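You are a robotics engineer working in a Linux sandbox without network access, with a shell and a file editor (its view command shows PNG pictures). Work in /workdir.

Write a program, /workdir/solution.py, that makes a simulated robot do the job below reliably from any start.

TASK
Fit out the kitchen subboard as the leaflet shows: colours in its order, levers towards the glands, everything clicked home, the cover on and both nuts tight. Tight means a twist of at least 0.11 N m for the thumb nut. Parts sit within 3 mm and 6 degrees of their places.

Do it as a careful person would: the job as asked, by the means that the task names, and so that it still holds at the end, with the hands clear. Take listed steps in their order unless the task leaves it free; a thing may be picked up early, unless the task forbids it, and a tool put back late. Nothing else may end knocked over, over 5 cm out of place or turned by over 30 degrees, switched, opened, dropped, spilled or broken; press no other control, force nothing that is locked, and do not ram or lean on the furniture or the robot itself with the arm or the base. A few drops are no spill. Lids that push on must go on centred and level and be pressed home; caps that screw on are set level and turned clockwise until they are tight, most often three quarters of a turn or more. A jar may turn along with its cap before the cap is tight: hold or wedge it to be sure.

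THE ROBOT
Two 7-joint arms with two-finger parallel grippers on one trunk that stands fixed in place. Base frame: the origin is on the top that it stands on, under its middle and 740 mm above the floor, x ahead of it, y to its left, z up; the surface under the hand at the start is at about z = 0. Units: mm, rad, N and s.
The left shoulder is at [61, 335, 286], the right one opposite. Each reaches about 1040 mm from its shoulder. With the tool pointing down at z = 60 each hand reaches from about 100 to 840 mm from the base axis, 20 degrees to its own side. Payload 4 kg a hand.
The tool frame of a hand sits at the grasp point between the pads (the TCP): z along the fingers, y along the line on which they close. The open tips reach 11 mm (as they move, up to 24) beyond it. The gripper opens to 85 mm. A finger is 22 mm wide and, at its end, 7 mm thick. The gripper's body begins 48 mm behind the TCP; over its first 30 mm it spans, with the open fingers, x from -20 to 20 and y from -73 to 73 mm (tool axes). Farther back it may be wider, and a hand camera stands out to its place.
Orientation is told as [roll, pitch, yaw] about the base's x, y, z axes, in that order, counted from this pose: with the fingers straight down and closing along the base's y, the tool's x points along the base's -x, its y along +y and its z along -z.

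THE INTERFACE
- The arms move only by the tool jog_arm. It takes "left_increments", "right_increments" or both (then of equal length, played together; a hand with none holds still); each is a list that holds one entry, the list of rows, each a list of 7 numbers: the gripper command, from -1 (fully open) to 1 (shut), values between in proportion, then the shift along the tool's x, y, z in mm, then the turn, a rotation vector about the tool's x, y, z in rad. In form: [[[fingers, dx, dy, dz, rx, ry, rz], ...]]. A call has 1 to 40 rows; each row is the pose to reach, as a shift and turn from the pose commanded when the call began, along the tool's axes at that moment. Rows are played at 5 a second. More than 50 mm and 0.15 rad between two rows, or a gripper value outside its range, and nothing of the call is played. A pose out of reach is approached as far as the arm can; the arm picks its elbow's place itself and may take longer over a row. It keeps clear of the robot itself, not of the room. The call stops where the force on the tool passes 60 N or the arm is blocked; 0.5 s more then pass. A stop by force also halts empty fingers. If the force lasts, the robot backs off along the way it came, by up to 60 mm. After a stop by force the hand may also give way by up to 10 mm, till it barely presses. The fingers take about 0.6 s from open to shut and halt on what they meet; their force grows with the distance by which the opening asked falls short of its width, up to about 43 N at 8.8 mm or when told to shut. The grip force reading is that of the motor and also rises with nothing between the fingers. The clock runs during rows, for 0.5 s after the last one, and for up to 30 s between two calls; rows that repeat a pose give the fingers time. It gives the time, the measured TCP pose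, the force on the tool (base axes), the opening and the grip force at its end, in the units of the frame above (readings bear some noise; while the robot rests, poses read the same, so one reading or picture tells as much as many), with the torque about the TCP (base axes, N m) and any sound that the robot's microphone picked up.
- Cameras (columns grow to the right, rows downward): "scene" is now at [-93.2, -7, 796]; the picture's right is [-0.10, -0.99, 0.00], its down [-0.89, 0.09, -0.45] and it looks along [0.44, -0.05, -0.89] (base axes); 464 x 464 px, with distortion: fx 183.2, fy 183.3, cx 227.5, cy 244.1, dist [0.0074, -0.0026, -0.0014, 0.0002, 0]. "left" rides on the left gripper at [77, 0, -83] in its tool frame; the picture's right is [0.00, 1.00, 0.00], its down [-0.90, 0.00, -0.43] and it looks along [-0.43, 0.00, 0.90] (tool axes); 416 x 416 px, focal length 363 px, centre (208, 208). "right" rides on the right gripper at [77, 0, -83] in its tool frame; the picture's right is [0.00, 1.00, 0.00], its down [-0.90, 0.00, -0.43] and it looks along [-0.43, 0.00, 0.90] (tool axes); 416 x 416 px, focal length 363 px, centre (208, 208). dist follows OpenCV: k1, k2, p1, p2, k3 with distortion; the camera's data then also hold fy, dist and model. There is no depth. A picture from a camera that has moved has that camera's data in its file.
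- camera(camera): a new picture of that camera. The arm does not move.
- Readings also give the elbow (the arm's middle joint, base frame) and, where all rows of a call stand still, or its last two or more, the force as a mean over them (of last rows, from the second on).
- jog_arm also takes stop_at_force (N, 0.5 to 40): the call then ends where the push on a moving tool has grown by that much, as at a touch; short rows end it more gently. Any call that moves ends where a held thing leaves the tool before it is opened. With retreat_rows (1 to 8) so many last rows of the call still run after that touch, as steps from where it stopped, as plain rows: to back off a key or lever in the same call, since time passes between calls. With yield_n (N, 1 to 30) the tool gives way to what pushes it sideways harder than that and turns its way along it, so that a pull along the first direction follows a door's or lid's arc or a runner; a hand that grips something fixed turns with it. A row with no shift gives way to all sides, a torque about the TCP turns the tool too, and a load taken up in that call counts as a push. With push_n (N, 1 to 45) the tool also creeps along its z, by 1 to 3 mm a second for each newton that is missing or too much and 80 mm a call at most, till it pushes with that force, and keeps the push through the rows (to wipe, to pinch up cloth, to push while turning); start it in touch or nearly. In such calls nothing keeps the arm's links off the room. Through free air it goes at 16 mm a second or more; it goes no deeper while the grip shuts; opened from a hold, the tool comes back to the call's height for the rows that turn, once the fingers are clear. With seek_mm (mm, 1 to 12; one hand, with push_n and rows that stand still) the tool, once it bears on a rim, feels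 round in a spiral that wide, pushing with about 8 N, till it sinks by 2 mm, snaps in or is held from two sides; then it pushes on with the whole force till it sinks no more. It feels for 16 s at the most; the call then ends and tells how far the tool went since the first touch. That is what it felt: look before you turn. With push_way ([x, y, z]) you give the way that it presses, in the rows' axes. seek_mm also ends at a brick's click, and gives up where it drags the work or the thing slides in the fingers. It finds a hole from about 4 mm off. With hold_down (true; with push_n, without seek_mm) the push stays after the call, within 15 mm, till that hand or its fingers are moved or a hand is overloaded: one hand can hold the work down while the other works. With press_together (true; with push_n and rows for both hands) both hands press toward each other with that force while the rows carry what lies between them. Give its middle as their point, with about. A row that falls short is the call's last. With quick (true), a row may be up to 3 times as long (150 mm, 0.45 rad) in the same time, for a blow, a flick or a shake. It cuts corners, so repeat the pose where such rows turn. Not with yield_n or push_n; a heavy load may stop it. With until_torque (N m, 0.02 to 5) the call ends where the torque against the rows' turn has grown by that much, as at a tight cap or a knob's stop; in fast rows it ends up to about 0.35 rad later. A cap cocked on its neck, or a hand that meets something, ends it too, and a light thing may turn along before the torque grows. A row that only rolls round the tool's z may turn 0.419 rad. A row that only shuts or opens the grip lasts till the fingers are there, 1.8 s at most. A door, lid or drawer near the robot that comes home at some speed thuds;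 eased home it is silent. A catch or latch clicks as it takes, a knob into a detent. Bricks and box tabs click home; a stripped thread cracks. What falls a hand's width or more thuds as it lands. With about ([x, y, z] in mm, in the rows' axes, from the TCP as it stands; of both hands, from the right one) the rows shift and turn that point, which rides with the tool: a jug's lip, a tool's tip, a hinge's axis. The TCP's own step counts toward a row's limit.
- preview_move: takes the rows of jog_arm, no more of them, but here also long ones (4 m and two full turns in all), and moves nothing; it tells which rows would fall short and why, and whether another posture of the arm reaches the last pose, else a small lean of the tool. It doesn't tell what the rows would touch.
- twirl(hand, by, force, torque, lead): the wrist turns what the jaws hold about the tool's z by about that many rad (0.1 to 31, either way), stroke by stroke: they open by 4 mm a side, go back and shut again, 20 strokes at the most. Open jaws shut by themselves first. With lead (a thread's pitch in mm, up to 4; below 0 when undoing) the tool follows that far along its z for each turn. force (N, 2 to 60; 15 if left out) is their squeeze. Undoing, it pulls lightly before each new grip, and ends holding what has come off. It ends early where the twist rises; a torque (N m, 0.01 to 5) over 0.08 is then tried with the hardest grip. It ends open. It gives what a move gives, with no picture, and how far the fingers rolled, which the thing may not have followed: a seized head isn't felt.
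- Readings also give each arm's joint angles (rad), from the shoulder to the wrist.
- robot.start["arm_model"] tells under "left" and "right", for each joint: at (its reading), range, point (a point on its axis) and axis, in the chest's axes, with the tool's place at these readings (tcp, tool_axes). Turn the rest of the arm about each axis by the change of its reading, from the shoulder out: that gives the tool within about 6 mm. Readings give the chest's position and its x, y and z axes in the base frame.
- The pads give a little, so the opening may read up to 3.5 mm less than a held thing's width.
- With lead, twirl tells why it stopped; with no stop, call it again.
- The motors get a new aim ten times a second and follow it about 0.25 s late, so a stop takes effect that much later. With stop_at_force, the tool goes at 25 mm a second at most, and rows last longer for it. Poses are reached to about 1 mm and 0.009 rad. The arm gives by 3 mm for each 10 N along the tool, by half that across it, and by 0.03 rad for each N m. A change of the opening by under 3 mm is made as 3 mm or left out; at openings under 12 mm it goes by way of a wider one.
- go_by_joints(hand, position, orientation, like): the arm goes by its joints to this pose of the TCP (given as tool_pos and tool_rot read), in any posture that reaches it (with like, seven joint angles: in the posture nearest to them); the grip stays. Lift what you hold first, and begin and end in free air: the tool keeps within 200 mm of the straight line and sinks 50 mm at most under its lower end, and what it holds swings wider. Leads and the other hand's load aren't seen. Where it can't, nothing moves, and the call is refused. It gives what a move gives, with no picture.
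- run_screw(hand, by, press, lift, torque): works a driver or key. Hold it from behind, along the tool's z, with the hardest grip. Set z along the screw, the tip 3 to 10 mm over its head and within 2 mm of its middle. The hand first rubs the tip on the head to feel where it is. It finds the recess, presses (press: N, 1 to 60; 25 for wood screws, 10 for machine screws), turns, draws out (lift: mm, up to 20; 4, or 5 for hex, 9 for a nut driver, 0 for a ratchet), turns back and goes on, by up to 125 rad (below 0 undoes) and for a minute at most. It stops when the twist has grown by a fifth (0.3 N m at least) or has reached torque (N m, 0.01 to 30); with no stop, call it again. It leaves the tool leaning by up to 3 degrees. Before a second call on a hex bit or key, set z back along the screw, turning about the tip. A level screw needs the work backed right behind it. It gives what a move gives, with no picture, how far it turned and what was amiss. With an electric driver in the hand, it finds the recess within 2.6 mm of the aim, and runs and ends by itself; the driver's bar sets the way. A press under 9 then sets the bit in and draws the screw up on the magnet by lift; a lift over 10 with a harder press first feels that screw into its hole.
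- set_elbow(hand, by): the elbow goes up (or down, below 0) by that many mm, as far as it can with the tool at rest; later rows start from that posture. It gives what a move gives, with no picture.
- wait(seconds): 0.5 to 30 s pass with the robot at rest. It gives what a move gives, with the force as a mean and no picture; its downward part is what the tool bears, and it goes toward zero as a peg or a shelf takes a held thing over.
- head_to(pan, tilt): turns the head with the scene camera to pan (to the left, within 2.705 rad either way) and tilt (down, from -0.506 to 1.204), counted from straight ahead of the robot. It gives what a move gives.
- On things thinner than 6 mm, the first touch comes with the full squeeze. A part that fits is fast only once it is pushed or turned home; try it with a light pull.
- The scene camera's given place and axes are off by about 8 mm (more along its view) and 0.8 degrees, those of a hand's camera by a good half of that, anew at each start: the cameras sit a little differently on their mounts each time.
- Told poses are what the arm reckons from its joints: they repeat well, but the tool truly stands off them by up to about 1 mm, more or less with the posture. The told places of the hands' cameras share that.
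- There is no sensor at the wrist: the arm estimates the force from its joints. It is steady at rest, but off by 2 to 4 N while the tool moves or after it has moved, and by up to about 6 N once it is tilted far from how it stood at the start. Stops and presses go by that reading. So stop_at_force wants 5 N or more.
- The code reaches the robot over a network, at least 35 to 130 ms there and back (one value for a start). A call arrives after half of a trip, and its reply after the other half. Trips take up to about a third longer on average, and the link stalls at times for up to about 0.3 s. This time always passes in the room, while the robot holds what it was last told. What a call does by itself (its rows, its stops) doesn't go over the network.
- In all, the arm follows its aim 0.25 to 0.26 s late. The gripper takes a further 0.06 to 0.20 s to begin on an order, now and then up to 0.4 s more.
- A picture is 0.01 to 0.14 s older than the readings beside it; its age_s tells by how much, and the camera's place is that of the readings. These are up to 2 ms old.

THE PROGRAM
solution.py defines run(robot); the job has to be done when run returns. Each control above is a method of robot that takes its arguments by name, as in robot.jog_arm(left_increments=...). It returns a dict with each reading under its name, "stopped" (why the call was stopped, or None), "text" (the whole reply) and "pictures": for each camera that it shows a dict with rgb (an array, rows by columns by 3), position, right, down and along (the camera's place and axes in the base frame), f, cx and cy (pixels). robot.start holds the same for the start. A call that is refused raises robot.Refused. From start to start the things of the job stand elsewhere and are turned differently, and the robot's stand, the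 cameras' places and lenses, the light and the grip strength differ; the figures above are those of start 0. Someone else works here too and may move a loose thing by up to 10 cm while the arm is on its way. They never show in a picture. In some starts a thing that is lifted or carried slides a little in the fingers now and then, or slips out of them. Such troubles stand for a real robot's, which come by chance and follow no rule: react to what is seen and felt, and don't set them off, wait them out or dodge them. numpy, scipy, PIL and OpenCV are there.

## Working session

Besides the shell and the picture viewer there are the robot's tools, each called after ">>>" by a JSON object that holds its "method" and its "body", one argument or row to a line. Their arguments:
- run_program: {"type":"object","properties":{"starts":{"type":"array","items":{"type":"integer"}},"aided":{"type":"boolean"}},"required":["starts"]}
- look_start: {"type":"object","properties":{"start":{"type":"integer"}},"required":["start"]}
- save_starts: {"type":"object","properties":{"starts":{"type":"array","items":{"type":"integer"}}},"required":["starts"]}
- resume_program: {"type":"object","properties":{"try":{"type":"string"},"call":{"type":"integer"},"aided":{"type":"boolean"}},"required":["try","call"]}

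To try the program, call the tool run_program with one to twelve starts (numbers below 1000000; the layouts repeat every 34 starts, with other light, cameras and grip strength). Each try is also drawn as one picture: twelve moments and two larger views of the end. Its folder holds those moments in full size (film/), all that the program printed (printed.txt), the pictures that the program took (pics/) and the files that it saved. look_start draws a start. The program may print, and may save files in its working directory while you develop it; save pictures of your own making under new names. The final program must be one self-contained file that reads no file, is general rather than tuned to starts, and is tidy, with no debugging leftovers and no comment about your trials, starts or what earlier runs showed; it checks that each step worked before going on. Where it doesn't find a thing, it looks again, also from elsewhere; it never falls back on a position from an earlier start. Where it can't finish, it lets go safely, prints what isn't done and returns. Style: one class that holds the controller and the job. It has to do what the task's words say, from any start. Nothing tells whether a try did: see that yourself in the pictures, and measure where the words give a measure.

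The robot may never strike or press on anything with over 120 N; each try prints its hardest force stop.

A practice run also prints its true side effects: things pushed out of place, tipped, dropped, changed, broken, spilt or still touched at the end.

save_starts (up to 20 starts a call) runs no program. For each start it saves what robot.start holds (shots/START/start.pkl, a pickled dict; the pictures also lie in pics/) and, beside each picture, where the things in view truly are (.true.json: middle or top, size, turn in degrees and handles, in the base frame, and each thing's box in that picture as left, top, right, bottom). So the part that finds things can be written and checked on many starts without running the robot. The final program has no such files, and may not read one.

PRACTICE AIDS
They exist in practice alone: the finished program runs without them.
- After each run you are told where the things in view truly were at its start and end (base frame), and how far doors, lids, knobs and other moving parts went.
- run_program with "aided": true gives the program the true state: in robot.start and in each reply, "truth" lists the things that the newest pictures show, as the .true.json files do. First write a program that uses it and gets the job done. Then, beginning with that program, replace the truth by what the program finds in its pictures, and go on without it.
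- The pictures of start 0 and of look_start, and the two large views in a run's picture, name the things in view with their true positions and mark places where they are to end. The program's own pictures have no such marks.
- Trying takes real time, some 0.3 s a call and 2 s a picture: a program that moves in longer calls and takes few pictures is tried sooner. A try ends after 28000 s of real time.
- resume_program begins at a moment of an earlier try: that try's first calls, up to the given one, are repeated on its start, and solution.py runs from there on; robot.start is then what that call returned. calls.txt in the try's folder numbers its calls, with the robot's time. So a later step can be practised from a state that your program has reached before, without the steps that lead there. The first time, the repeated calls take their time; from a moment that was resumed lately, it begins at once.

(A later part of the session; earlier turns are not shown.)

View /tmp/a.png

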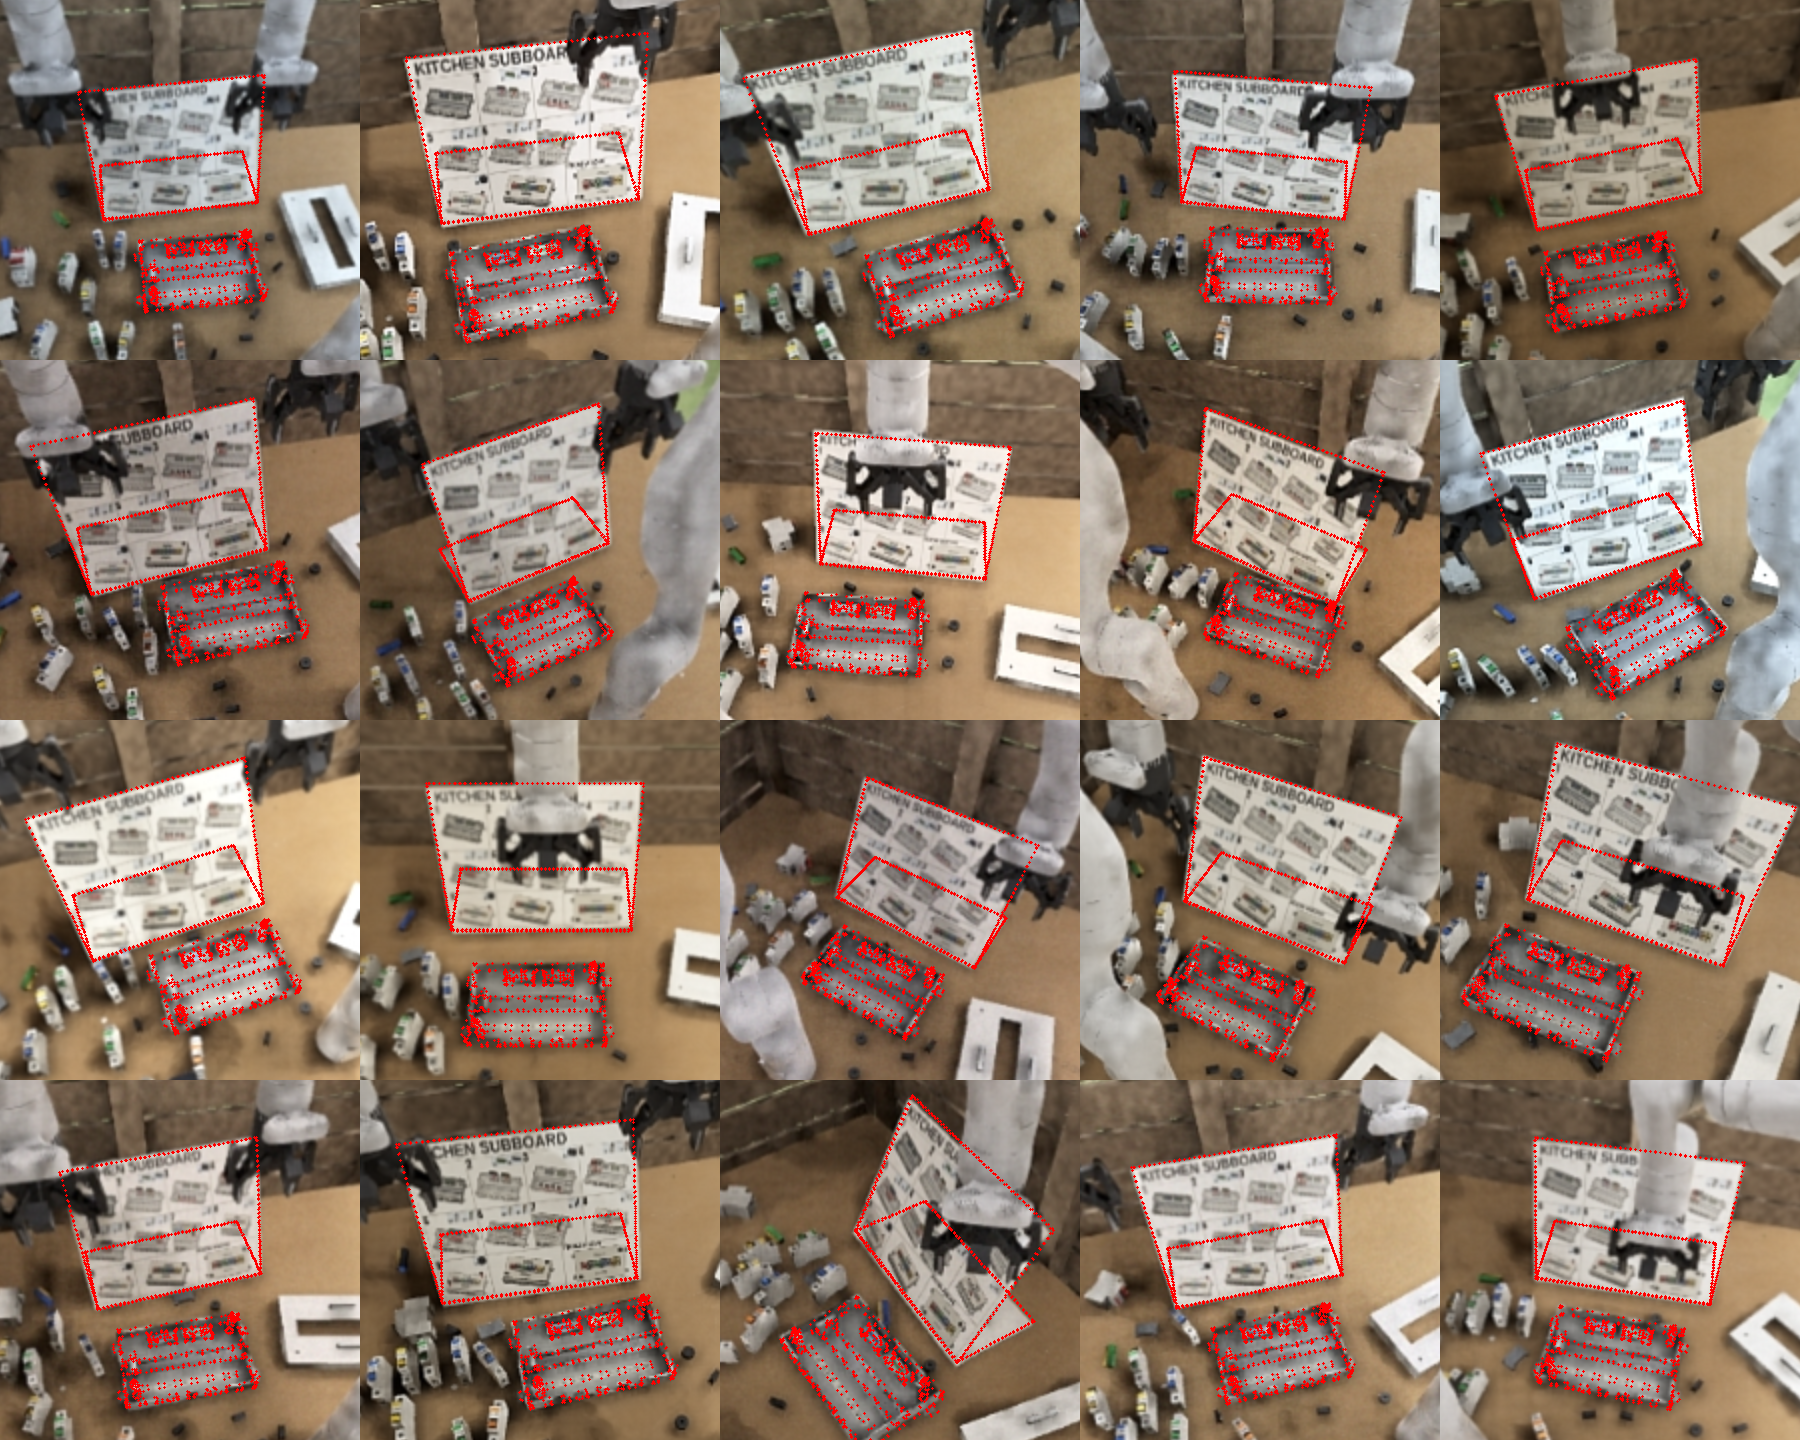

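```bash
cd /workdir
cat dev/src/*.py dev/e4.py > solution.py
```

```text
(no output)
```

>>> {"method": "run_program", "body": {
  "starts": [1,2,5,6,8,9,10,12,13,15,17,18],
  "aided": true
}}

```text
start 1: the program ran to its end; ended at 169 s after 83 calls; force stops 0; side effects: none; picture: runs/013_start1/film.png
truly, at the start (base frame, mm): cable gland middle [183.0, 2.0, 10.0], turned 79.0 degrees; cable gland middle [210.0, 104.0, 10.0], turned 125.0 degrees; cable gland middle [152.0, -188.0, 10.0], turned 50.0 degrees; cable gland middle [116.0, 93.0, 10.0], turned 38.0 degrees; board cover middle [291.0, -455.0, 23.0], turned -24.0 degrees; red main switch middle [616.0, 257.0, 18.0], turned 165.0 degrees; black safety module middle [368.0, 384.0, 18.0], turned 132.0 degrees; green breaker middle [341.0, 210.0, 38.0], turned -90.0 degrees; green breaker middle [230.0, 162.0, 38.0], turned -90.0 degrees; blue breaker middle [424.0, 121.0, 38.0], turned -94.0 degrees; blue breaker middle [127.0, 195.0, 38.0], turned -89.0 degrees; blue breaker middle [461.0, 171.0, 38.0], turned -82.0 degrees; orange breaker middle [299.0, 113.0, 38.0], turned -99.0 degrees; yellow breaker middle [231.0, 260.0, 38.0], turned -106.0 degrees; yellow breaker middle [239.0, 201.0, 38.0], turned -83.0 degrees; end bracket middle [30.0, 141.0, 5.0], turned 123.0 degrees
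truly, at the end (base frame, mm): cable gland middle [183.0, 2.0, 10.0], turned 79.0 degrees; cable gland middle [210.0, 104.0, 10.0], turned 125.0 degrees; cable gland middle [152.0, -188.0, 10.0], turned 50.0 degrees; cable gland middle [116.0, 93.0, 10.0], turned 38.0 degrees; board cover middle [291.0, -455.0, 23.0], turned -24.0 degrees; red main switch middle [616.0, 257.0, 18.0], turned 165.0 degrees; black safety module middle [368.0, 384.0, 18.0], turned 132.0 degrees; green breaker middle [341.0, 210.0, 38.0], turned -90.0 degrees; green breaker middle [230.0, 162.0, 38.0], turned -90.0 degrees; blue breaker middle [424.0, 121.0, 38.0], turned -94.0 degrees; blue breaker middle [127.0, 195.0, 38.0], turned -89.0 degrees; blue breaker middle [461.0, 171.0, 38.0], turned -82.0 degrees; orange breaker middle [299.0, 113.0, 38.0], turned -99.0 degrees; yellow breaker middle [231.0, 260.0, 38.0], turned -106.0 degrees; yellow breaker middle [239.0, 201.0, 38.0], turned -83.0 degrees; end bracket middle [30.0, 141.0, 5.0], turned 123.0 degrees
views 38 real 145

start 2: the program ran to its end; ended at 185 s after 84 calls; force stops 0; side effects: none; picture: runs/013_start2/film.png
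truly, at the start (base frame, mm): cable gland middle [432.0, -222.0, 10.0], turned -38.0 degrees; cable gland middle [181.0, -232.0, 10.0], turned 150.0 degrees; cable gland middle [237.0, -320.0, 10.0], turned -134.0 degrees; cable gland middle [403.0, -368.0, 10.0], turned 18.0 degrees; board cover middle [238.0, -529.0, 23.0], turned -162.0 degrees; red main switch middle [187.0, 353.0, 18.0], turned -26.0 degrees; black safety module middle [82.0, 131.0, 18.0], turned 52.0 degrees; green breaker middle [348.0, 219.0, 38.0], turned -87.0 degrees; green breaker middle [238.0, 143.0, 38.0], turned -79.0 degrees; blue breaker middle [351.0, 115.0, 38.0], turned -90.0 degrees; blue breaker middle [192.0, 251.0, 38.0], turned -98.0 degrees; blue breaker middle [367.0, 171.0, 38.0], turned -100.0 degrees; orange breaker middle [109.0, 6.0, 38.0], turned -68.0 degrees; yellow breaker middle [354.0, 280.0, 38.0], turned -92.0 degrees; yellow breaker middle [222.0, 200.0, 38.0], turned -82.0 degrees; end bracket middle [466.0, 79.0, 5.0], turned -168.0 degrees
truly, at the end (base frame, mm): cable gland middle [181.0, -232.0, 10.0], turned 150.0 degrees; cable gland middle [237.0, -320.0, 10.0], turned -134.0 degrees; cable gland middle [403.0, -368.0, 10.0], turned 18.0 degrees; board cover middle [238.0, -529.0, 23.0], turned -162.0 degrees; red main switch middle [187.0, 353.0, 18.0], turned -26.0 degrees; black safety module middle [82.0, 131.0, 18.0], turned 52.0 degrees; green breaker middle [348.0, 219.0, 38.0], turned -87.0 degrees; green breaker middle [238.0, 143.0, 38.0], turned -79.0 degrees; blue breaker middle [351.0, 115.0, 38.0], turned -90.0 degrees; blue breaker middle [192.0, 251.0, 38.0], turned -98.0 degrees; blue breaker middle [367.0, 171.0, 38.0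], turned -100.0 degrees; orange breaker middle [109.0, 6.0, 38.0], turned -68.0 degrees; yellow breaker middle [354.0, 280.0, 38.0], turned -92.0 degrees; yellow breaker middle [222.0, 200.0, 38.0], turned -82.0 degrees; end bracket middle [466.0, 79.0, 5.0], turned -168.0 degrees; blue neutral bar middle [413.0, 355.0, 7.0], turned -152.0 degrees
views 39 real 142

start 5: the program ran to its end; ended at 197 s after 84 calls; force stops 0; side effects: none; picture: runs/013_start5/film.png
truly, at the start (base frame, mm): cable gland middle [161.0, -44.0, 10.0], turned -76.0 degrees; cable gland middle [228.0, -384.0, 10.0], turned -131.0 degrees; cable gland middle [106.0, -62.0, 10.0], turned -93.0 degrees; cable gland middle [491.0, -266.0, 10.0], turned 143.0 degrees; board cover middle [449.0, -522.0, 23.0], turned 109.0 degrees; red main switch middle [542.0, 407.0, 18.0], turned -112.0 degrees; black safety module middle [81.0, 219.0, 18.0], turned 169.0 degrees; green breaker middle [360.0, 210.0, 38.0], turned -85.0 degrees; green breaker middle [130.0, 126.0, 38.0], turned -90.0 degrees; blue breaker middle [359.0, 93.0, 38.0], turned -94.0 degrees; blue breaker middle [252.0, 279.0, 38.0], turned -126.0 degrees; blue breaker middle [322.0, 149.0, 38.0], turned -71.0 degrees; orange breaker middle [255.0, 82.0, 38.0], turned -94.0 degrees; yellow breaker middle [356.0, 295.0, 38.0], turned -74.0 degrees; yellow breaker middle [194.0, 180.0, 38.0], turned -78.0 degrees; end bracket middle [570.0, 272.0, 5.0], turned -156.0 degrees
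truly, at the end (base frame, mm): cable gland middle [161.0, -44.0, 10.0], turned -76.0 degrees; cable gland middle [228.0, -384.0, 10.0], turned -131.0 degrees; cable gland middle [106.0, -62.0, 10.0], turned -93.0 degrees; board cover middle [449.0, -522.0, 23.0], turned 109.0 degrees; red main switch middle [542.0, 407.0, 18.0], turned -112.0 degrees; black safety module middle [81.0, 219.0, 18.0], turned 169.0 degrees; green breaker middle [360.0, 210.0, 38.0], turned -85.0 degrees; green breaker middle [130.0, 126.0, 38.0], turned -90.0 degrees; blue breaker middle [359.0, 93.0, 38.0], turned -94.0 degrees; blue breaker middle [252.0, 279.0, 38.0], turned -126.0 degrees; blue breaker middle [322.0, 149.0, 38.0], turned -71.0 degrees; orange breaker middle [255.0, 82.0, 38.0], turned -94.0 degrees; yellow breaker middle [356.0, 295.0, 38.0], turned -74.0 degrees; yellow breaker middle [194.0, 180.0, 38.0], turned -78.0 degrees; end bracket middle [570.0, 272.0, 5.0], turned -156.0 degrees; blue neutral bar middle [447.0, 387.0, 7.0], turned 118.0 degrees
views 39 real 154

start 6: the program ran to its end; ended at 179 s after 83 calls; force stops 0; side effects: none; picture: runs/013_start6/film.png
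truly, at the start (base frame, mm): cable gland middle [308.0, -459.0, 10.0], turned 138.0 degrees; cable gland middle [89.0, -227.0, 10.0], turned -24.0 degrees; board cover middle [331.0, -752.0, 23.0], turned 165.0 degrees; red main switch middle [161.0, 138.0, 18.0], turned -126.0 degrees; black safety module middle [415.0, 240.0, 18.0], turned 87.0 degrees; green breaker middle [465.0, -32.0, 38.0], turned -97.0 degrees; green breaker middle [230.0, -57.0, 38.0], turned -85.0 degrees; blue breaker middle [425.0, -136.0, 38.0], turned -111.0 degrees; blue breaker middle [348.0, 27.0, 38.0], turned -88.0 degrees; blue breaker middle [333.0, -81.0, 38.0], turned -93.0 degrees; orange breaker middle [216.0, -97.0, 38.0], turned -88.0 degrees; yellow breaker middle [345.0, 89.0, 38.0], turned -95.0 degrees; yellow breaker middle [229.0, 29.0, 38.0], turned -100.0 degrees; end bracket middle [114.0, -3.0, 5.0], turned 150.0 degrees; blue neutral bar middle [452.0, 45.0, 7.0], turned 95.0 degrees; green earth bar middle [578.0, 19.0, 7.0], turned 62.0 degrees
truly, at the end (base frame, mm): cable gland middle [308.0, -459.0, 10.0], turned 138.0 degrees; cable gland middle [140.0, -485.0, 10.0], turned 60.0 degrees; cable gland middle [172.0, -242.0, 10.0], turned -61.0 degrees; cable gland middle [89.0, -227.0, 10.0], turned -24.0 degrees; board cover middle [331.0, -752.0, 23.0], turned 165.0 degrees; red main switch middle [161.0, 138.0, 18.0], turned -126.0 degrees; green breaker middle [465.0, -32.0, 38.0], turned -97.0 degrees; green breaker middle [230.0, -57.0, 38.0], turned -85.0 degrees; blue breaker middle [425.0, -136.0, 38.0], turned -111.0 degrees; blue breaker middle [348.0, 27.0, 38.0], turned -88.0 degrees; blue breaker middle [333.0, -81.0, 38.0], turned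 -93.0 degrees; orange breaker middle [216.0, -97.0, 38.0], turned -88.0 degrees; yellow breaker middle [345.0, 89.0, 38.0], turned -95.0 degrees; yellow breaker middle [229.0, 29.0, 38.0], turned -100.0 degrees; end bracket middle [114.0, -3.0, 5.0], turned 150.0 degrees; blue neutral bar middle [452.0, 45.0, 7.0], turned 95.0 degrees
views 37 real 145

start 8: the program ran to its end; ended at 198 s after 83 calls; force stops 0; side effects: none; picture: runs/013_start8/film.png
truly, at the start (base frame, mm): cable gland middle [118.0, 110.0, 10.0], turned 135.0 degrees; cable gland middle [504.0, 18.0, 10.0], turned -177.0 degrees; cable gland middle [22.0, 248.0, 10.0], turned -61.0 degrees; board cover middle [385.0, -204.0, 23.0], turned 150.0 degrees; red main switch middle [329.0, 647.0, 18.0], turned -65.0 degrees; black safety module middle [94.0, 641.0, 18.0], turned -10.0 degrees; green breaker middle [343.0, 520.0, 38.0], turned -85.0 degrees; green breaker middle [218.0, 449.0, 38.0], turned -85.0 degrees; blue breaker middle [355.0, 385.0, 38.0], turned -84.0 degrees; blue breaker middle [348.0, 447.0, 38.0], turned -103.0 degrees; orange breaker middle [197.0, 404.0, 38.0], turned -97.0 degrees; yellow breaker middle [351.0, 569.0, 38.0], turned -92.0 degrees; yellow breaker middle [190.0, 535.0, 38.0], turned -103.0 degrees; end bracket middle [139.0, 265.0, 5.0], turned -101.0 degrees; blue neutral bar middle [430.0, 570.0, 7.0], turned 105.0 degrees; green earth bar middle [638.0, 595.0, 7.0], turned 116.0 degrees
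truly, at the end (base frame, mm): cable gland middle [118.0, 110.0, 10.0], turned 135.0 degrees; cable gland middle [88.0, 408.0, 10.0], turned -30.0 degrees; cable gland middle [22.0, 248.0, 10.0], turned -61.0 degrees; board cover middle [385.0, -204.0, 23.0], turned 150.0 degrees; red main switch middle [329.0, 647.0, 18.0], turned -65.0 degrees; green breaker middle [343.0, 520.0, 38.0], turned -85.0 degrees; green breaker middle [218.0, 449.0, 38.0], turned -85.0 degrees; blue breaker middle [355.0, 385.0, 38.0], turned -84.0 degrees; blue breaker middle [115.0, 476.0, 38.0], turned -86.0 degrees; blue breaker middle [348.0, 447.0, 38.0], turned -103.0 degrees; orange breaker middle [197.0, 404.0, 38.0], turned -97.0 degrees; yellow breaker middle [351.0, 569.0, 38.0], turned -92.0 degrees; yellow breaker middle [190.0, 535.0, 38.0], turned -103.0 degrees; end bracket middle [139.0, 265.0, 5.0], turned -101.0 degrees; blue neutral bar middle [430.0, 570.0, 7.0], turned 105.0 degrees; green earth bar middle [638.0, 595.0, 7.0], turned 116.0 degrees
views 37 real 154

start 9: the program ran to its end; ended at 182 s after 85 calls; force stops 0; side effects: none; picture: runs/013_start9/film.png
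truly, at the start (base frame, mm): cable gland middle [191.0, -285.0, 10.0], turned -41.0 degrees; cable gland middle [435.0, -472.0, 10.0], turned -74.0 degrees; board cover middle [259.0, -718.0, 23.0], turned -140.0 degrees; red main switch middle [391.0, 161.0, 18.0], turned 53.0 degrees; black safety module middle [678.0, -11.0, 18.0], turned 87.0 degrees; green breaker middle [391.0, 14.0, 38.0], turned -78.0 degrees; green breaker middle [212.0, -45.0, 38.0], turned -97.0 degrees; blue breaker middle [345.0, -102.0, 38.0], turned -78.0 degrees; blue breaker middle [194.0, 52.0, 38.0], turned -96.0 degrees; blue breaker middle [368.0, -57.0, 38.0], turned -86.0 degrees; orange breaker middle [142.0, -150.0, 38.0], turned -88.0 degrees; yellow breaker middle [432.0, 65.0, 38.0], turned -97.0 degrees; yellow breaker middle [202.0, -3.0, 38.0], turned -92.0 degrees; end bracket middle [447.0, -196.0, 5.0], turned -18.0 degrees; blue neutral bar middle [533.0, -58.0, 7.0], turned -162.0 degrees; green earth bar middle [99.0, 78.0, 7.0], turned 149.0 degrees
truly, at the end (base frame, mm): cable gland middle [214.0, -462.0, 10.0], turned 90.0 degrees; cable gland middle [191.0, -285.0, 10.0], turned -41.0 degrees; cable gland middle [435.0, -472.0, 10.0], turned -74.0 degrees; cable gland middle [73.0, -418.0, 10.0], turned 177.0 degrees; board cover middle [259.0, -718.0, 23.0], turned -140.0 degrees; red main switch middle [391.0, 161.0, 18.0], turned 53.0 degrees; black safety module middle [678.0, -11.0, 18.0], turned 87.0 degrees; green breaker middle [391.0, 14.0, 38.0], turned -78.0 degrees; green breaker middle [212.0, -45.0, 38.0], turned -97.0 degrees; blue breaker middle [345.0, -102.0, 38.0], turned -78.0 degrees; blue breaker middle [194.0, 52.0, 38.0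], turned -96.0 degrees; blue breaker middle [368.0, -57.0, 38.0], turned -86.0 degrees; orange breaker middle [142.0, -150.0, 38.0], turned -88.0 degrees; yellow breaker middle [432.0, 65.0, 38.0], turned -97.0 degrees; yellow breaker middle [202.0, -3.0, 38.0], turned -92.0 degrees; end bracket middle [447.0, -196.0, 5.0], turned -18.0 degrees
views 38 real 145

start 10: the program ran to its end; ended at 197 s after 86 calls; force stops 0; side effects: none; picture: runs/013_start10/film.png
truly, at the start (base frame, mm): cable gland middle [229.0, 56.0, 10.0], turned 1.0 degrees; cable gland middle [391.0, -120.0, 10.0], turned 88.0 degrees; cable gland middle [-34.0, 69.0, 10.0], turned 4.0 degrees; cable gland middle [110.0, -188.0, 10.0], turned -32.0 degrees; board cover middle [232.0, -560.0, 23.0], turned -136.0 degrees; red main switch middle [217.0, 374.0, 18.0], turned 152.0 degrees; black safety module middle [75.0, 224.0, 18.0], turned 91.0 degrees; green breaker middle [351.0, 172.0, 38.0], turned -88.0 degrees; green breaker middle [189.0, 110.0, 38.0], turned -95.0 degrees; blue breaker middle [354.0, 37.0, 38.0], turned -90.0 degrees; blue breaker middle [230.0, 257.0, 38.0], turned -96.0 degrees; blue breaker middle [339.0, 89.0, 38.0], turned -77.0 degrees; orange breaker middle [108.0, -39.0, 38.0], turned -101.0 degrees; yellow breaker middle [316.0, 215.0, 38.0], turned -84.0 degrees; yellow breaker middle [65.0, 78.0, 38.0], turned -109.0 degrees; end bracket middle [385.0, 331.0, 5.0], turned -64.0 degrees
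truly, at the end (base frame, mm): cable gland middle [229.0, 56.0, 10.0], turned 1.0 degrees; cable gland middle [391.0, -120.0, 10.0], turned 88.0 degrees; cable gland middle [-34.0, 69.0, 10.0], turned 4.0 degrees; cable gland middle [110.0, -188.0, 10.0], turned -32.0 degrees; board cover middle [232.0, -560.0, 23.0], turned -136.0 degrees; red main switch middle [217.0, 374.0, 18.0], turned 152.0 degrees; black safety module middle [75.0, 224.0, 18.0], turned 91.0 degrees; green breaker middle [351.0, 172.0, 38.0], turned -88.0 degrees; green breaker middle [189.0, 110.0, 38.0], turned -95.0 degrees; blue breaker middle [354.0, 37.0, 38.0], turned -90.0 degrees; blue breaker middle [230.0, 257.0, 38.0], turned -96.0 degrees; blue breaker middle [339.0, 89.0, 38.0], turned -77.0 degrees; orange breaker middle [108.0, -39.0, 38.0], turned -101.0 degrees; yellow breaker middle [316.0, 215.0, 38.0], turned -84.0 degrees; yellow breaker middle [65.0, 78.0, 38.0], turned -109.0 degrees; end bracket middle [385.0, 331.0, 5.0], turned -64.0 degrees
views 39 real 158

start 12: the program ran to its end; ended at 195 s after 83 calls; force stops 0; side effects: none; picture: runs/013_start12/film.png
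truly, at the start (base frame, mm): cable gland middle [204.0, 134.0, 10.0], turned 118.0 degrees; board cover middle [283.0, -49.0, 23.0], turned 15.0 degrees; red main switch middle [555.0, 696.0, 18.0], turned -85.0 degrees; black safety module middle [104.0, 732.0, 18.0], turned 157.0 degrees; green breaker middle [354.0, 616.0, 38.0], turned -85.0 degrees; green breaker middle [178.0, 559.0, 38.0], turned -80.0 degrees; blue breaker middle [377.0, 489.0, 38.0], turned -91.0 degrees; blue breaker middle [216.0, 692.0, 38.0], turned -90.0 degrees; blue breaker middle [416.0, 568.0, 38.0], turned -98.0 degrees; orange breaker middle [280.0, 536.0, 38.0], turned -87.0 degrees; yellow breaker middle [360.0, 663.0, 38.0], turned -88.0 degrees; yellow breaker middle [221.0, 636.0, 38.0], turned -85.0 degrees; end bracket middle [406.0, 743.0, 5.0], turned -54.0 degrees; blue neutral bar middle [328.0, 751.0, 7.0], turned -112.0 degrees; green earth bar middle [535.0, 596.0, 7.0], turned -57.0 degrees; thumb nut middle [186.0, 240.0, 8.0], turned 39.0 degrees
truly, at the end (base frame, mm): cable gland middle [251.0, 103.0, 10.0], turned -6.0 degrees; cable gland middle [204.0, 134.0, 10.0], turned 118.0 degrees; cable gland middle [430.0, 317.0, 10.0], turned 58.0 degrees; board cover middle [283.0, -49.0, 23.0], turned 15.0 degrees; black safety module middle [104.0, 732.0, 18.0], turned 157.0 degrees; blue breaker middle [377.0, 489.0, 38.0], turned -91.0 degrees; blue breaker middle [216.0, 692.0, 38.0], turned -90.0 degrees; blue breaker middle [416.0, 568.0, 38.0], turned -98.0 degrees; orange breaker middle [280.0, 536.0, 38.0], turned -87.0 degrees; yellow breaker middle [221.0, 636.0, 38.0], turned -85.0 degrees; green earth bar middle [535.0, 596.0, 7.0], turned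 -57.0 degrees; thumb nut middle [186.0, 240.0, 8.0], turned 39.0 degrees; thumb nut middle [112.0, 211.0, 8.0], turned 110.0 degrees; leaflet middle [594.0, 316.0, 133.0], turned -93.0 degrees
views 37 real 156

start 13: the program ran to its end; ended at 192 s after 87 calls; force stops 0; side effects: none; picture: runs/013_start13/film.png
truly, at the start (base frame, mm): cable gland middle [200.0, 384.0, 10.0], turned 123.0 degrees; cable gland middle [158.0, 262.0, 10.0], turned -51.0 degrees; cable gland middle [226.0, 126.0, 10.0], turned 87.0 degrees; board cover middle [259.0, -116.0, 23.0], turned -104.0 degrees; red main switch middle [37.0, 556.0, 18.0], turned 156.0 degrees; black safety module middle [101.0, 746.0, 18.0], turned 152.0 degrees; green breaker middle [361.0, 611.0, 38.0], turned -92.0 degrees; blue breaker middle [337.0, 477.0, 38.0], turned -77.0 degrees; blue breaker middle [296.0, 552.0, 38.0], turned -79.0 degrees; orange breaker middle [217.0, 493.0, 38.0], turned -83.0 degrees; yellow breaker middle [420.0, 538.0, 38.0], turned -69.0 degrees; blue neutral bar middle [495.0, 609.0, 7.0], turned -155.0 degrees; green earth bar middle [553.0, 713.0, 7.0], turned 58.0 degrees; thumb nut middle [470.0, 213.0, 8.0], turned 1.0 degrees; thumb nut middle [172.0, 214.0, 8.0], turned -94.0 degrees; leaflet middle [613.0, 342.0, 133.0], turned -90.0 degrees
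truly, at the end (base frame, mm): cable gland middle [226.0, 126.0, 10.0], turned 87.0 degrees; board cover middle [259.0, -116.0, 23.0], turned -104.0 degrees; thumb nut middle [172.0, 214.0, 8.0], turned -94.0 degrees
views 39 real 149

start 15: the program ran to its end; ended at 211 s after 86 calls; force stops 0; side effects: none; picture: runs/013_start15/film.png
truly, at the start (base frame, mm): cable gland middle [173.0, -56.0, 10.0], turned 120.0 degrees; cable gland middle [116.0, -134.0, 10.0], turned -167.0 degrees; cable gland middle [125.0, -260.0, 10.0], turned -13.0 degrees; cable gland middle [175.0, -184.0, 10.0], turned 98.0 degrees; board cover middle [329.0, -470.0, 23.0], turned 79.0 degrees; red main switch middle [544.0, 288.0, 18.0], turned 84.0 degrees; black safety module middle [350.0, 356.0, 18.0], turned 74.0 degrees; green breaker middle [355.0, 221.0, 38.0], turned -87.0 degrees; green breaker middle [201.0, 167.0, 38.0], turned -91.0 degrees; blue breaker middle [372.0, 100.0, 38.0], turned -72.0 degrees; blue breaker middle [129.0, 240.0, 38.0], turned -72.0 degrees; blue breaker middle [448.0, 170.0, 38.0], turned -90.0 degrees; orange breaker middle [144.0, 58.0, 38.0], turned -111.0 degrees; yellow breaker middle [394.0, 272.0, 38.0], turned -94.0 degrees; yellow breaker middle [254.0, 217.0, 38.0], turned -112.0 degrees; end bracket middle [502.0, -131.0, 5.0], turned 7.0 degrees
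truly, at the end (base frame, mm): cable gland middle [173.0, -56.0, 10.0], turned 120.0 degrees; cable gland middle [116.0, -134.0, 10.0], turned -167.0 degrees; cable gland middle [125.0, -260.0, 10.0], turned -13.0 degrees; cable gland middle [175.0, -184.0, 10.0], turned 98.0 degrees; board cover middle [329.0, -470.0, 23.0], turned 79.0 degrees; red main switch middle [544.0, 288.0, 18.0], turned 84.0 degrees; black safety module middle [350.0, 356.0, 18.0], turned 74.0 degrees; green breaker middle [355.0, 221.0, 38.0], turned -87.0 degrees; green breaker middle [201.0, 167.0, 38.0], turned -91.0 degrees; blue breaker middle [372.0, 100.0, 38.0], turned -72.0 degrees; blue breaker middle [129.0, 240.0, 38.0], turned -72.0 degrees; blue breaker middle [448.0, 170.0, 38.0], turned -90.0 degrees; orange breaker middle [144.0, 58.0, 38.0], turned -111.0 degrees; yellow breaker middle [394.0, 272.0, 38.0], turned -94.0 degrees; yellow breaker middle [254.0, 217.0, 38.0], turned -112.0 degrees; end bracket middle [502.0, -131.0, 5.0], turned 7.0 degrees
views 39 real 166

start 17: the program ran to its end; ended at 204 s after 80 calls; force stops 0; side effects: none; picture: runs/013_start17/film.png
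truly, at the start (base frame, mm): cable gland middle [378.0, 554.0, 10.0], turned 41.0 degrees; cable gland middle [273.0, 323.0, 10.0], turned -101.0 degrees; cable gland middle [158.0, 236.0, 10.0], turned -38.0 degrees; cable gland middle [168.0, 369.0, 10.0], turned 11.0 degrees; board cover middle [270.0, -181.0, 23.0], turned 121.0 degrees; red main switch middle [778.0, 580.0, 18.0], turned 3.0 degrees; black safety module middle [580.0, 622.0, 18.0], turned -162.0 degrees; green breaker middle [642.0, 361.0, 38.0], turned -138.0 degrees; green breaker middle [351.0, 474.0, 38.0], turned -168.0 degrees; blue breaker middle [553.0, 295.0, 38.0], turned -122.0 degrees; blue breaker middle [525.0, 541.0, 38.0], turned -121.0 degrees; blue breaker middle [512.0, 399.0, 38.0], turned -122.0 degrees; orange breaker middle [418.0, 400.0, 38.0], turned -109.0 degrees; yellow breaker middle [602.0, 462.0, 38.0], turned -138.0 degrees; yellow breaker middle [539.0, 454.0, 38.0], turned -138.0 degrees; end bracket middle [590.0, 335.0, 5.0], turned -127.0 degrees
truly, at the end (base frame, mm): cable gland middle [378.0, 554.0, 10.0], turned 41.0 degrees; cable gland middle [273.0, 323.0, 10.0], turned -101.0 degrees; board cover middle [270.0, -181.0, 23.0], turned 121.0 degrees; red main switch middle [778.0, 580.0, 18.0], turned 3.0 degrees; black safety module middle [580.0, 622.0, 18.0], turned -162.0 degrees; green breaker middle [642.0, 361.0, 38.0], turned -138.0 degrees; green breaker middle [351.0, 474.0, 38.0], turned -168.0 degrees; blue breaker middle [553.0, 295.0, 38.0], turned -122.0 degrees; blue breaker middle [525.0, 541.0, 38.0], turned -121.0 degrees; blue breaker middle [512.0, 399.0, 38.0], turned -122.0 degrees; orange breaker middle [418.0, 400.0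, 38.0], turned -109.0 degrees; yellow breaker middle [602.0, 462.0, 38.0], turned -138.0 degrees; yellow breaker middle [539.0, 454.0, 38.0], turned -138.0 degrees; end bracket middle [590.0, 335.0, 5.0], turned -127.0 degrees; blue neutral bar middle [516.0, 171.0, 7.0], turned -167.0 degrees; green earth bar middle [692.0, 464.0, 7.0], turned -126.0 degrees
views 36 real 163

start 18: the program ran to its end; ended at 207 s after 84 calls; force stops 0; side effects: none; picture: runs/013_start18/film.png
truly, at the start (base frame, mm): cable gland middle [89.0, -82.0, 10.0], turned -74.0 degrees; cable gland middle [164.0, -154.0, 10.0], turned 79.0 degrees; board cover middle [314.0, -486.0, 23.0], turned -73.0 degrees; red main switch middle [592.0, 262.0, 18.0], turned -125.0 degrees; black safety module middle [51.0, 169.0, 18.0], turned 151.0 degrees; green breaker middle [357.0, 210.0, 38.0], turned -89.0 degrees; green breaker middle [180.0, 147.0, 38.0], turned -98.0 degrees; blue breaker middle [442.0, 103.0, 38.0], turned -62.0 degrees; blue breaker middle [199.0, 251.0, 38.0], turned -94.0 degrees; blue breaker middle [291.0, 139.0, 38.0], turned -93.0 degrees; orange breaker middle [141.0, 16.0, 38.0], turned -69.0 degrees; yellow breaker middle [286.0, 300.0, 38.0], turned -80.0 degrees; yellow breaker middle [254.0, 204.0, 38.0], turned -95.0 degrees; end bracket middle [469.0, 192.0, 5.0], turned -9.0 degrees; blue neutral bar middle [579.0, 377.0, 7.0], turned 16.0 degrees; green earth bar middle [420.0, 280.0, 7.0], turned 170.0 degrees
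truly, at the end (base frame, mm): cable gland middle [89.0, -82.0, 10.0], turned -74.0 degrees; cable gland middle [164.0, -154.0, 10.0], turned 79.0 degrees; board cover middle [314.0, -486.0, 23.0], turned -73.0 degrees; red main switch middle [592.0, 262.0, 18.0], turned -125.0 degrees; black safety module middle [51.0, 169.0, 18.0], turned 151.0 degrees; green breaker middle [357.0, 210.0, 38.0], turned -89.0 degrees; green breaker middle [180.0, 147.0, 38.0], turned -98.0 degrees; blue breaker middle [442.0, 103.0, 38.0], turned -62.0 degrees; blue breaker middle [199.0, 251.0, 38.0], turned -94.0 degrees; blue breaker middle [291.0, 139.0, 38.0], turned -93.0 degrees; orange breaker middle [141.0, 16.0, 38.0], turned -69.0 degrees; yellow breaker middle [286.0, 300.0, 38.0], turned -80.0 degrees; yellow breaker middle [254.0, 204.0, 38.0], turned -95.0 degrees; end bracket middle [469.0, 192.0, 5.0], turned -9.0 degrees; blue neutral bar middle [579.0, 377.0, 7.0], turned 16.0 degrees; green earth bar middle [420.0, 280.0, 7.0], turned 170.0 degrees
views 38 real 162
```

```bash
cd /workdir; grep -c True runs/013*/log.txt | tr '\n' ' '; grep False runs/013*/log.txt | cut -c1-260 | head -30; cat runs/013*/log.txt | grep -o "elbow [0-9]*" | awk '{print int($2/40)*40}' | sort -n | uniq -c | tr '\n' ' '; du -sh runs; df -h . | tail -1
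```

```text
runs/013_start1/log.txt:27 runs/013_start10/log.txt:34 runs/013_start12/log.txt:37 runs/013_start13/log.txt:34 runs/013_start15/log.txt:35 runs/013_start17/log.txt:31 runs/013_start18/log.txt:36 runs/013_start2/log.txt:36 runs/013_start5/log.txt:38 runs/013_start6/log.txt:34 runs/013_start8/log.txt:32 runs/013_start9/log.txt:34 runs/013_start1/log.txt:sur right False None 99.8 [ -33. -713.  323.] [459.855   0.716] elbow 357 [-1.8  0.1  0.   1.7  0.1  1.3 -0.6] [-3.1 -0.8 -1.6  1.3 -0.7  1.4 -0.4]
runs/013_start1/log.txt:sur right False None 100.9 [   8. -515.  333.] [456.06    1.689] elbow 298 [-2.3 -0.1  0.   2.  -0.3  1.6  2.4] [-3.1 -0.8 -1.6  1.3 -0.7  1.4 -0.4]
runs/013_start1/log.txt:cal left False None 134.8 [227. -95. 265.] [133.211   1.588] elbow 299 [ 1.6  0.4  0.   1.7  0.8  1.2 -2. ] [ 1.5  1.1  1.1  0.9 -0.6  1.9 -2.3]
runs/013_start1/log.txt:sur left False None 135.8 [333.  33. 333.] [219.378   0.789] elbow 346 [ 1.1  0.3  0.   1.5  0.4  1.5 -2. ] [ 1.5  1.1  1.1  0.9 -0.6  1.9 -2.3]
runs/013_start1/log.txt:sur left False None 136.8 [328. -95. 333.] [152.157   1.573] elbow 319 [ 1.2  0.4  0.   1.4  0.4  1.3 -1.3] [ 1.5  1.1  1.1  0.9 -0.6  1.9 -2.3]
runs/013_start1/log.txt:sur left False None 137.8 [  8. -95. 333.] [351.881   1.573] elbow 328 [ 2.   0.4  0.   1.4  0.4  1.5 -2. ] [ 1.5  1.1  1.1  0.9 -0.6  1.9 -2.3]
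runs/013_start1/log.txt:sur left False None 138.9 [  8. 185. 333.] [470.331   1.573] elbow 487 [ 2.4 -0.2  0.   2.   0.3  1.6 -2.5] [ 1.5  1.1  1.1  0.9 -0.6  1.9 -2.3]
runs/013_start1/log.txt:sur left False None 139.9 [ -57. -235.  323.] [420.128   1.6  ] elbow 202 [ 1.7  0.7  0.   0.8 -0.1  1.6  1.4] [ 1.5  1.1  1.1  0.9 -0.6  1.9 -2.3]
runs/013_start1/log.txt:sur left False stopped in row 23 (left hand): the arm was blocked (upper arm on something outside); the commanded pose is now the measured one 165.6 [345. 342. 333.] [87.491  0.994] elbow 256 [-0.4  0.   0.   1.8 -0.4  1.5  2.1] [ 1.2 -
runs/013_start1/log.txt:sur left False stopped in row 5 (left hand): the arm was blocked (upper arm on something outside); the commanded pose is now the measured one 167.3 [665. 383. 323.] [299.184   0.821] elbow 368 [-0.1  0.8  0.   0.6 -0.1  1.7  1.7] [ 1.5 
runs/013_start1/log.txt:sur left False stopped in row 2 (left hand): the arm was blocked (upper arm on something outside); the commanded pose is now the measured one 168.5 [  8. 465. 333.] [358.047   0.81 ] elbow 320 [-2.5 -0.2  0.   2.  -0.2  1.6  2.5] [ 1.5 
runs/013_start10/log.txt:cal left False None 135.6 [ 162. -150.  265.] [100.972   1.045] elbow 167 [ 1.8  0.5  0.   1.5  0.7  1.3 -2. ] [ 1.6  0.9  0.5  1.  -0.   1.6 -2.2]
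runs/013_start10/log.txt:sur left False None 136.5 [ -57. -150.  333.] [321.537   1.024] elbow 189 [ 2.   0.6  0.   1.1  0.4  1.7 -2. ] [ 1.6  0.9  0.5  1.  -0.   1.6 -2.2]
runs/013_start10/log.txt:sur left False None 137.5 [-57. 130. 333.] [443.142   1.024] elbow 367 [ 2.4  0.   0.   1.8  0.3  1.6 -2.5] [ 1.6  0.9  0.5  1.  -0.   1.6 -2.2]
runs/013_start10/log.txt:sur left False None 181.2 [ -98. -208.  323.] [263.159   0.58 ] elbow 55 [ 1.8  0.6  0.   1.  -0.   1.5  0.5] [ 1.8  0.7  1.1  1.  -0.8  1.5  0.8]
runs/013_start10/log.txt:sur left False None 182.2 [-122.  270.  323.] [613.396   1.342] elbow 380 [ 2.7 -0.3  0.   2.1 -0.   1.3  0.4] [ 1.8  0.7  1.1  1.  -0.8  1.5  0.8]
runs/013_start13/log.txt:cal left False None 97.0 [376. 205. 265.] [16.794  0.152] elbow 201 [ 0.7  0.5  0.   1.5  0.3  1.7 -2.7] [ 3.1 -0.8  1.9  1.5  0.7  2.  -3.1]
runs/013_start13/log.txt:cal left False None 98.5 [248. 258. 265.] [98.47   1.284] elbow 318 [ 1.5 -0.2  0.   2.5  0.7  1.3 -2.3] [ 3.1 -0.8  1.8  1.7  0.7  1.9 -3.1]
runs/013_start13/log.txt:sur left False None 178.5 [ -68. -251.  323.] [204.225   0.372] elbow 137 [ 1.7  0.7  0.   0.7 -0.1  1.7  1.4] [ 1.3  0.8 -0.4  0.5  0.1  1.8  1.3]
runs/013_start13/log.txt:sur left False None 179.4 [-44. 309. 323.] [6.04386e+02 3.74000e-01] elbow 389 [ 2.8 -0.6  0.   2.2 -0.   1.5  0.3] [ 1.3  0.8 -0.4  0.6  0.1  1.8  1.3]
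runs/013_start13/log.txt:sur left False None 192.1 [ 15. 169. 333.] [3.17856e+02 3.00000e-03] elbow 252 [ 2.4 -0.2  0.   2.   0.3  1.6 -2.4] [ 2.1  0.4  0.4  0.8  0.3  2.1 -1.7]
runs/013_start15/log.txt:sur left False None 156.6 [ 18. 175. 333.] [3.12887e+02 3.00000e-03] elbow 240 [ 2.4 -0.2  0.   2.   0.3  1.6 -2.4] [ 2.2  0.4  0.4  0.9  0.3  2.  -1.7]
runs/013_start15/log.txt:sur left False stopped in row 26 (left hand): the arm was blocked (upper arm on something outside); the commanded pose is now the measured one 192.6 [355. 332. 333.] [214.242   1.625] elbow 335 [-0.4  0.   0.   1.8 -0.4  1.4  2. ] [ 0.
runs/013_start15/log.txt:sur left False None 205.7 [ -47. -245.  323.] [182.292   0.376] elbow 119 [ 1.7  0.7  0.   0.8 -0.1  1.6  1.4] [ 1.3  0.6 -0.2  1.  -0.   1.6  1.3]
runs/013_start15/log.txt:sur left False stopped in row 21 (left hand): the arm was blocked (upper arm on something outside); the commanded pose is now the measured one 211.3 [-23. 257. 323.] [69.006  0.236] elbow 248 [ 2.4 -0.6  0.   2.2  0.   1.5 -0. ] [ 1.3 
runs/013_start17/log.txt:sur right False stopped in row 12 (right hand): the arm was blocked (upper arm on something outside); the commanded pose is now the measured one 68.2 [ 422. -275.  333.] [66.311  0.269] elbow 330 [-0.2  0.1  0.   1.7 -0.4  1.4  1.8] [ 
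runs/013_start17/log.txt:sur right False stopped in row 12 (right hand): the arm was blocked; the commanded pose is now the measured one 71.2 [ 233. -481.  333.] [36.681  0.059] elbow 432 [-1.   0.   0.   1.8 -0.2  1.6  2.6] [ 1.5 -1.1  0.8  1.9  0.5  1.9  0.9
runs/013_start17/log.txt:cal left False None 108.3 [306.  47. 242.] [107.472   0.857] elbow 356 [1.  0.3 0.  1.7 0.2 1.3 0.8] [ 3.1 -1.   1.6  1.7  0.9  1.7 -0.4]
runs/013_start17/log.txt:sur left False None 202.4 [-251.  -20.  333.] [144.1     0.858] elbow 264 [ 2.5  0.4  0.   1.3  0.4  1.5 -1.8] [ 1.7  0.8 -1.2  0.9  0.9  1.9 -1. ]
runs/013_start17/log.txt:sur left False None 204.2 [-62. 187. 333.] [303.356   0.816] elbow 392 [ 2.8 -0.2  0.   2.   0.3  1.5 -2.1] [ 1.6  0.9 -1.6  1.1  1.   2.  -1.2]
    191 0      81 40      55 80      47 120      19 160      13 200      11 240      11 280      11 320       7 360       5 400       3 440       2 480 563M	runs
/dev/vda        252G  2.0G   80G   3% /
```

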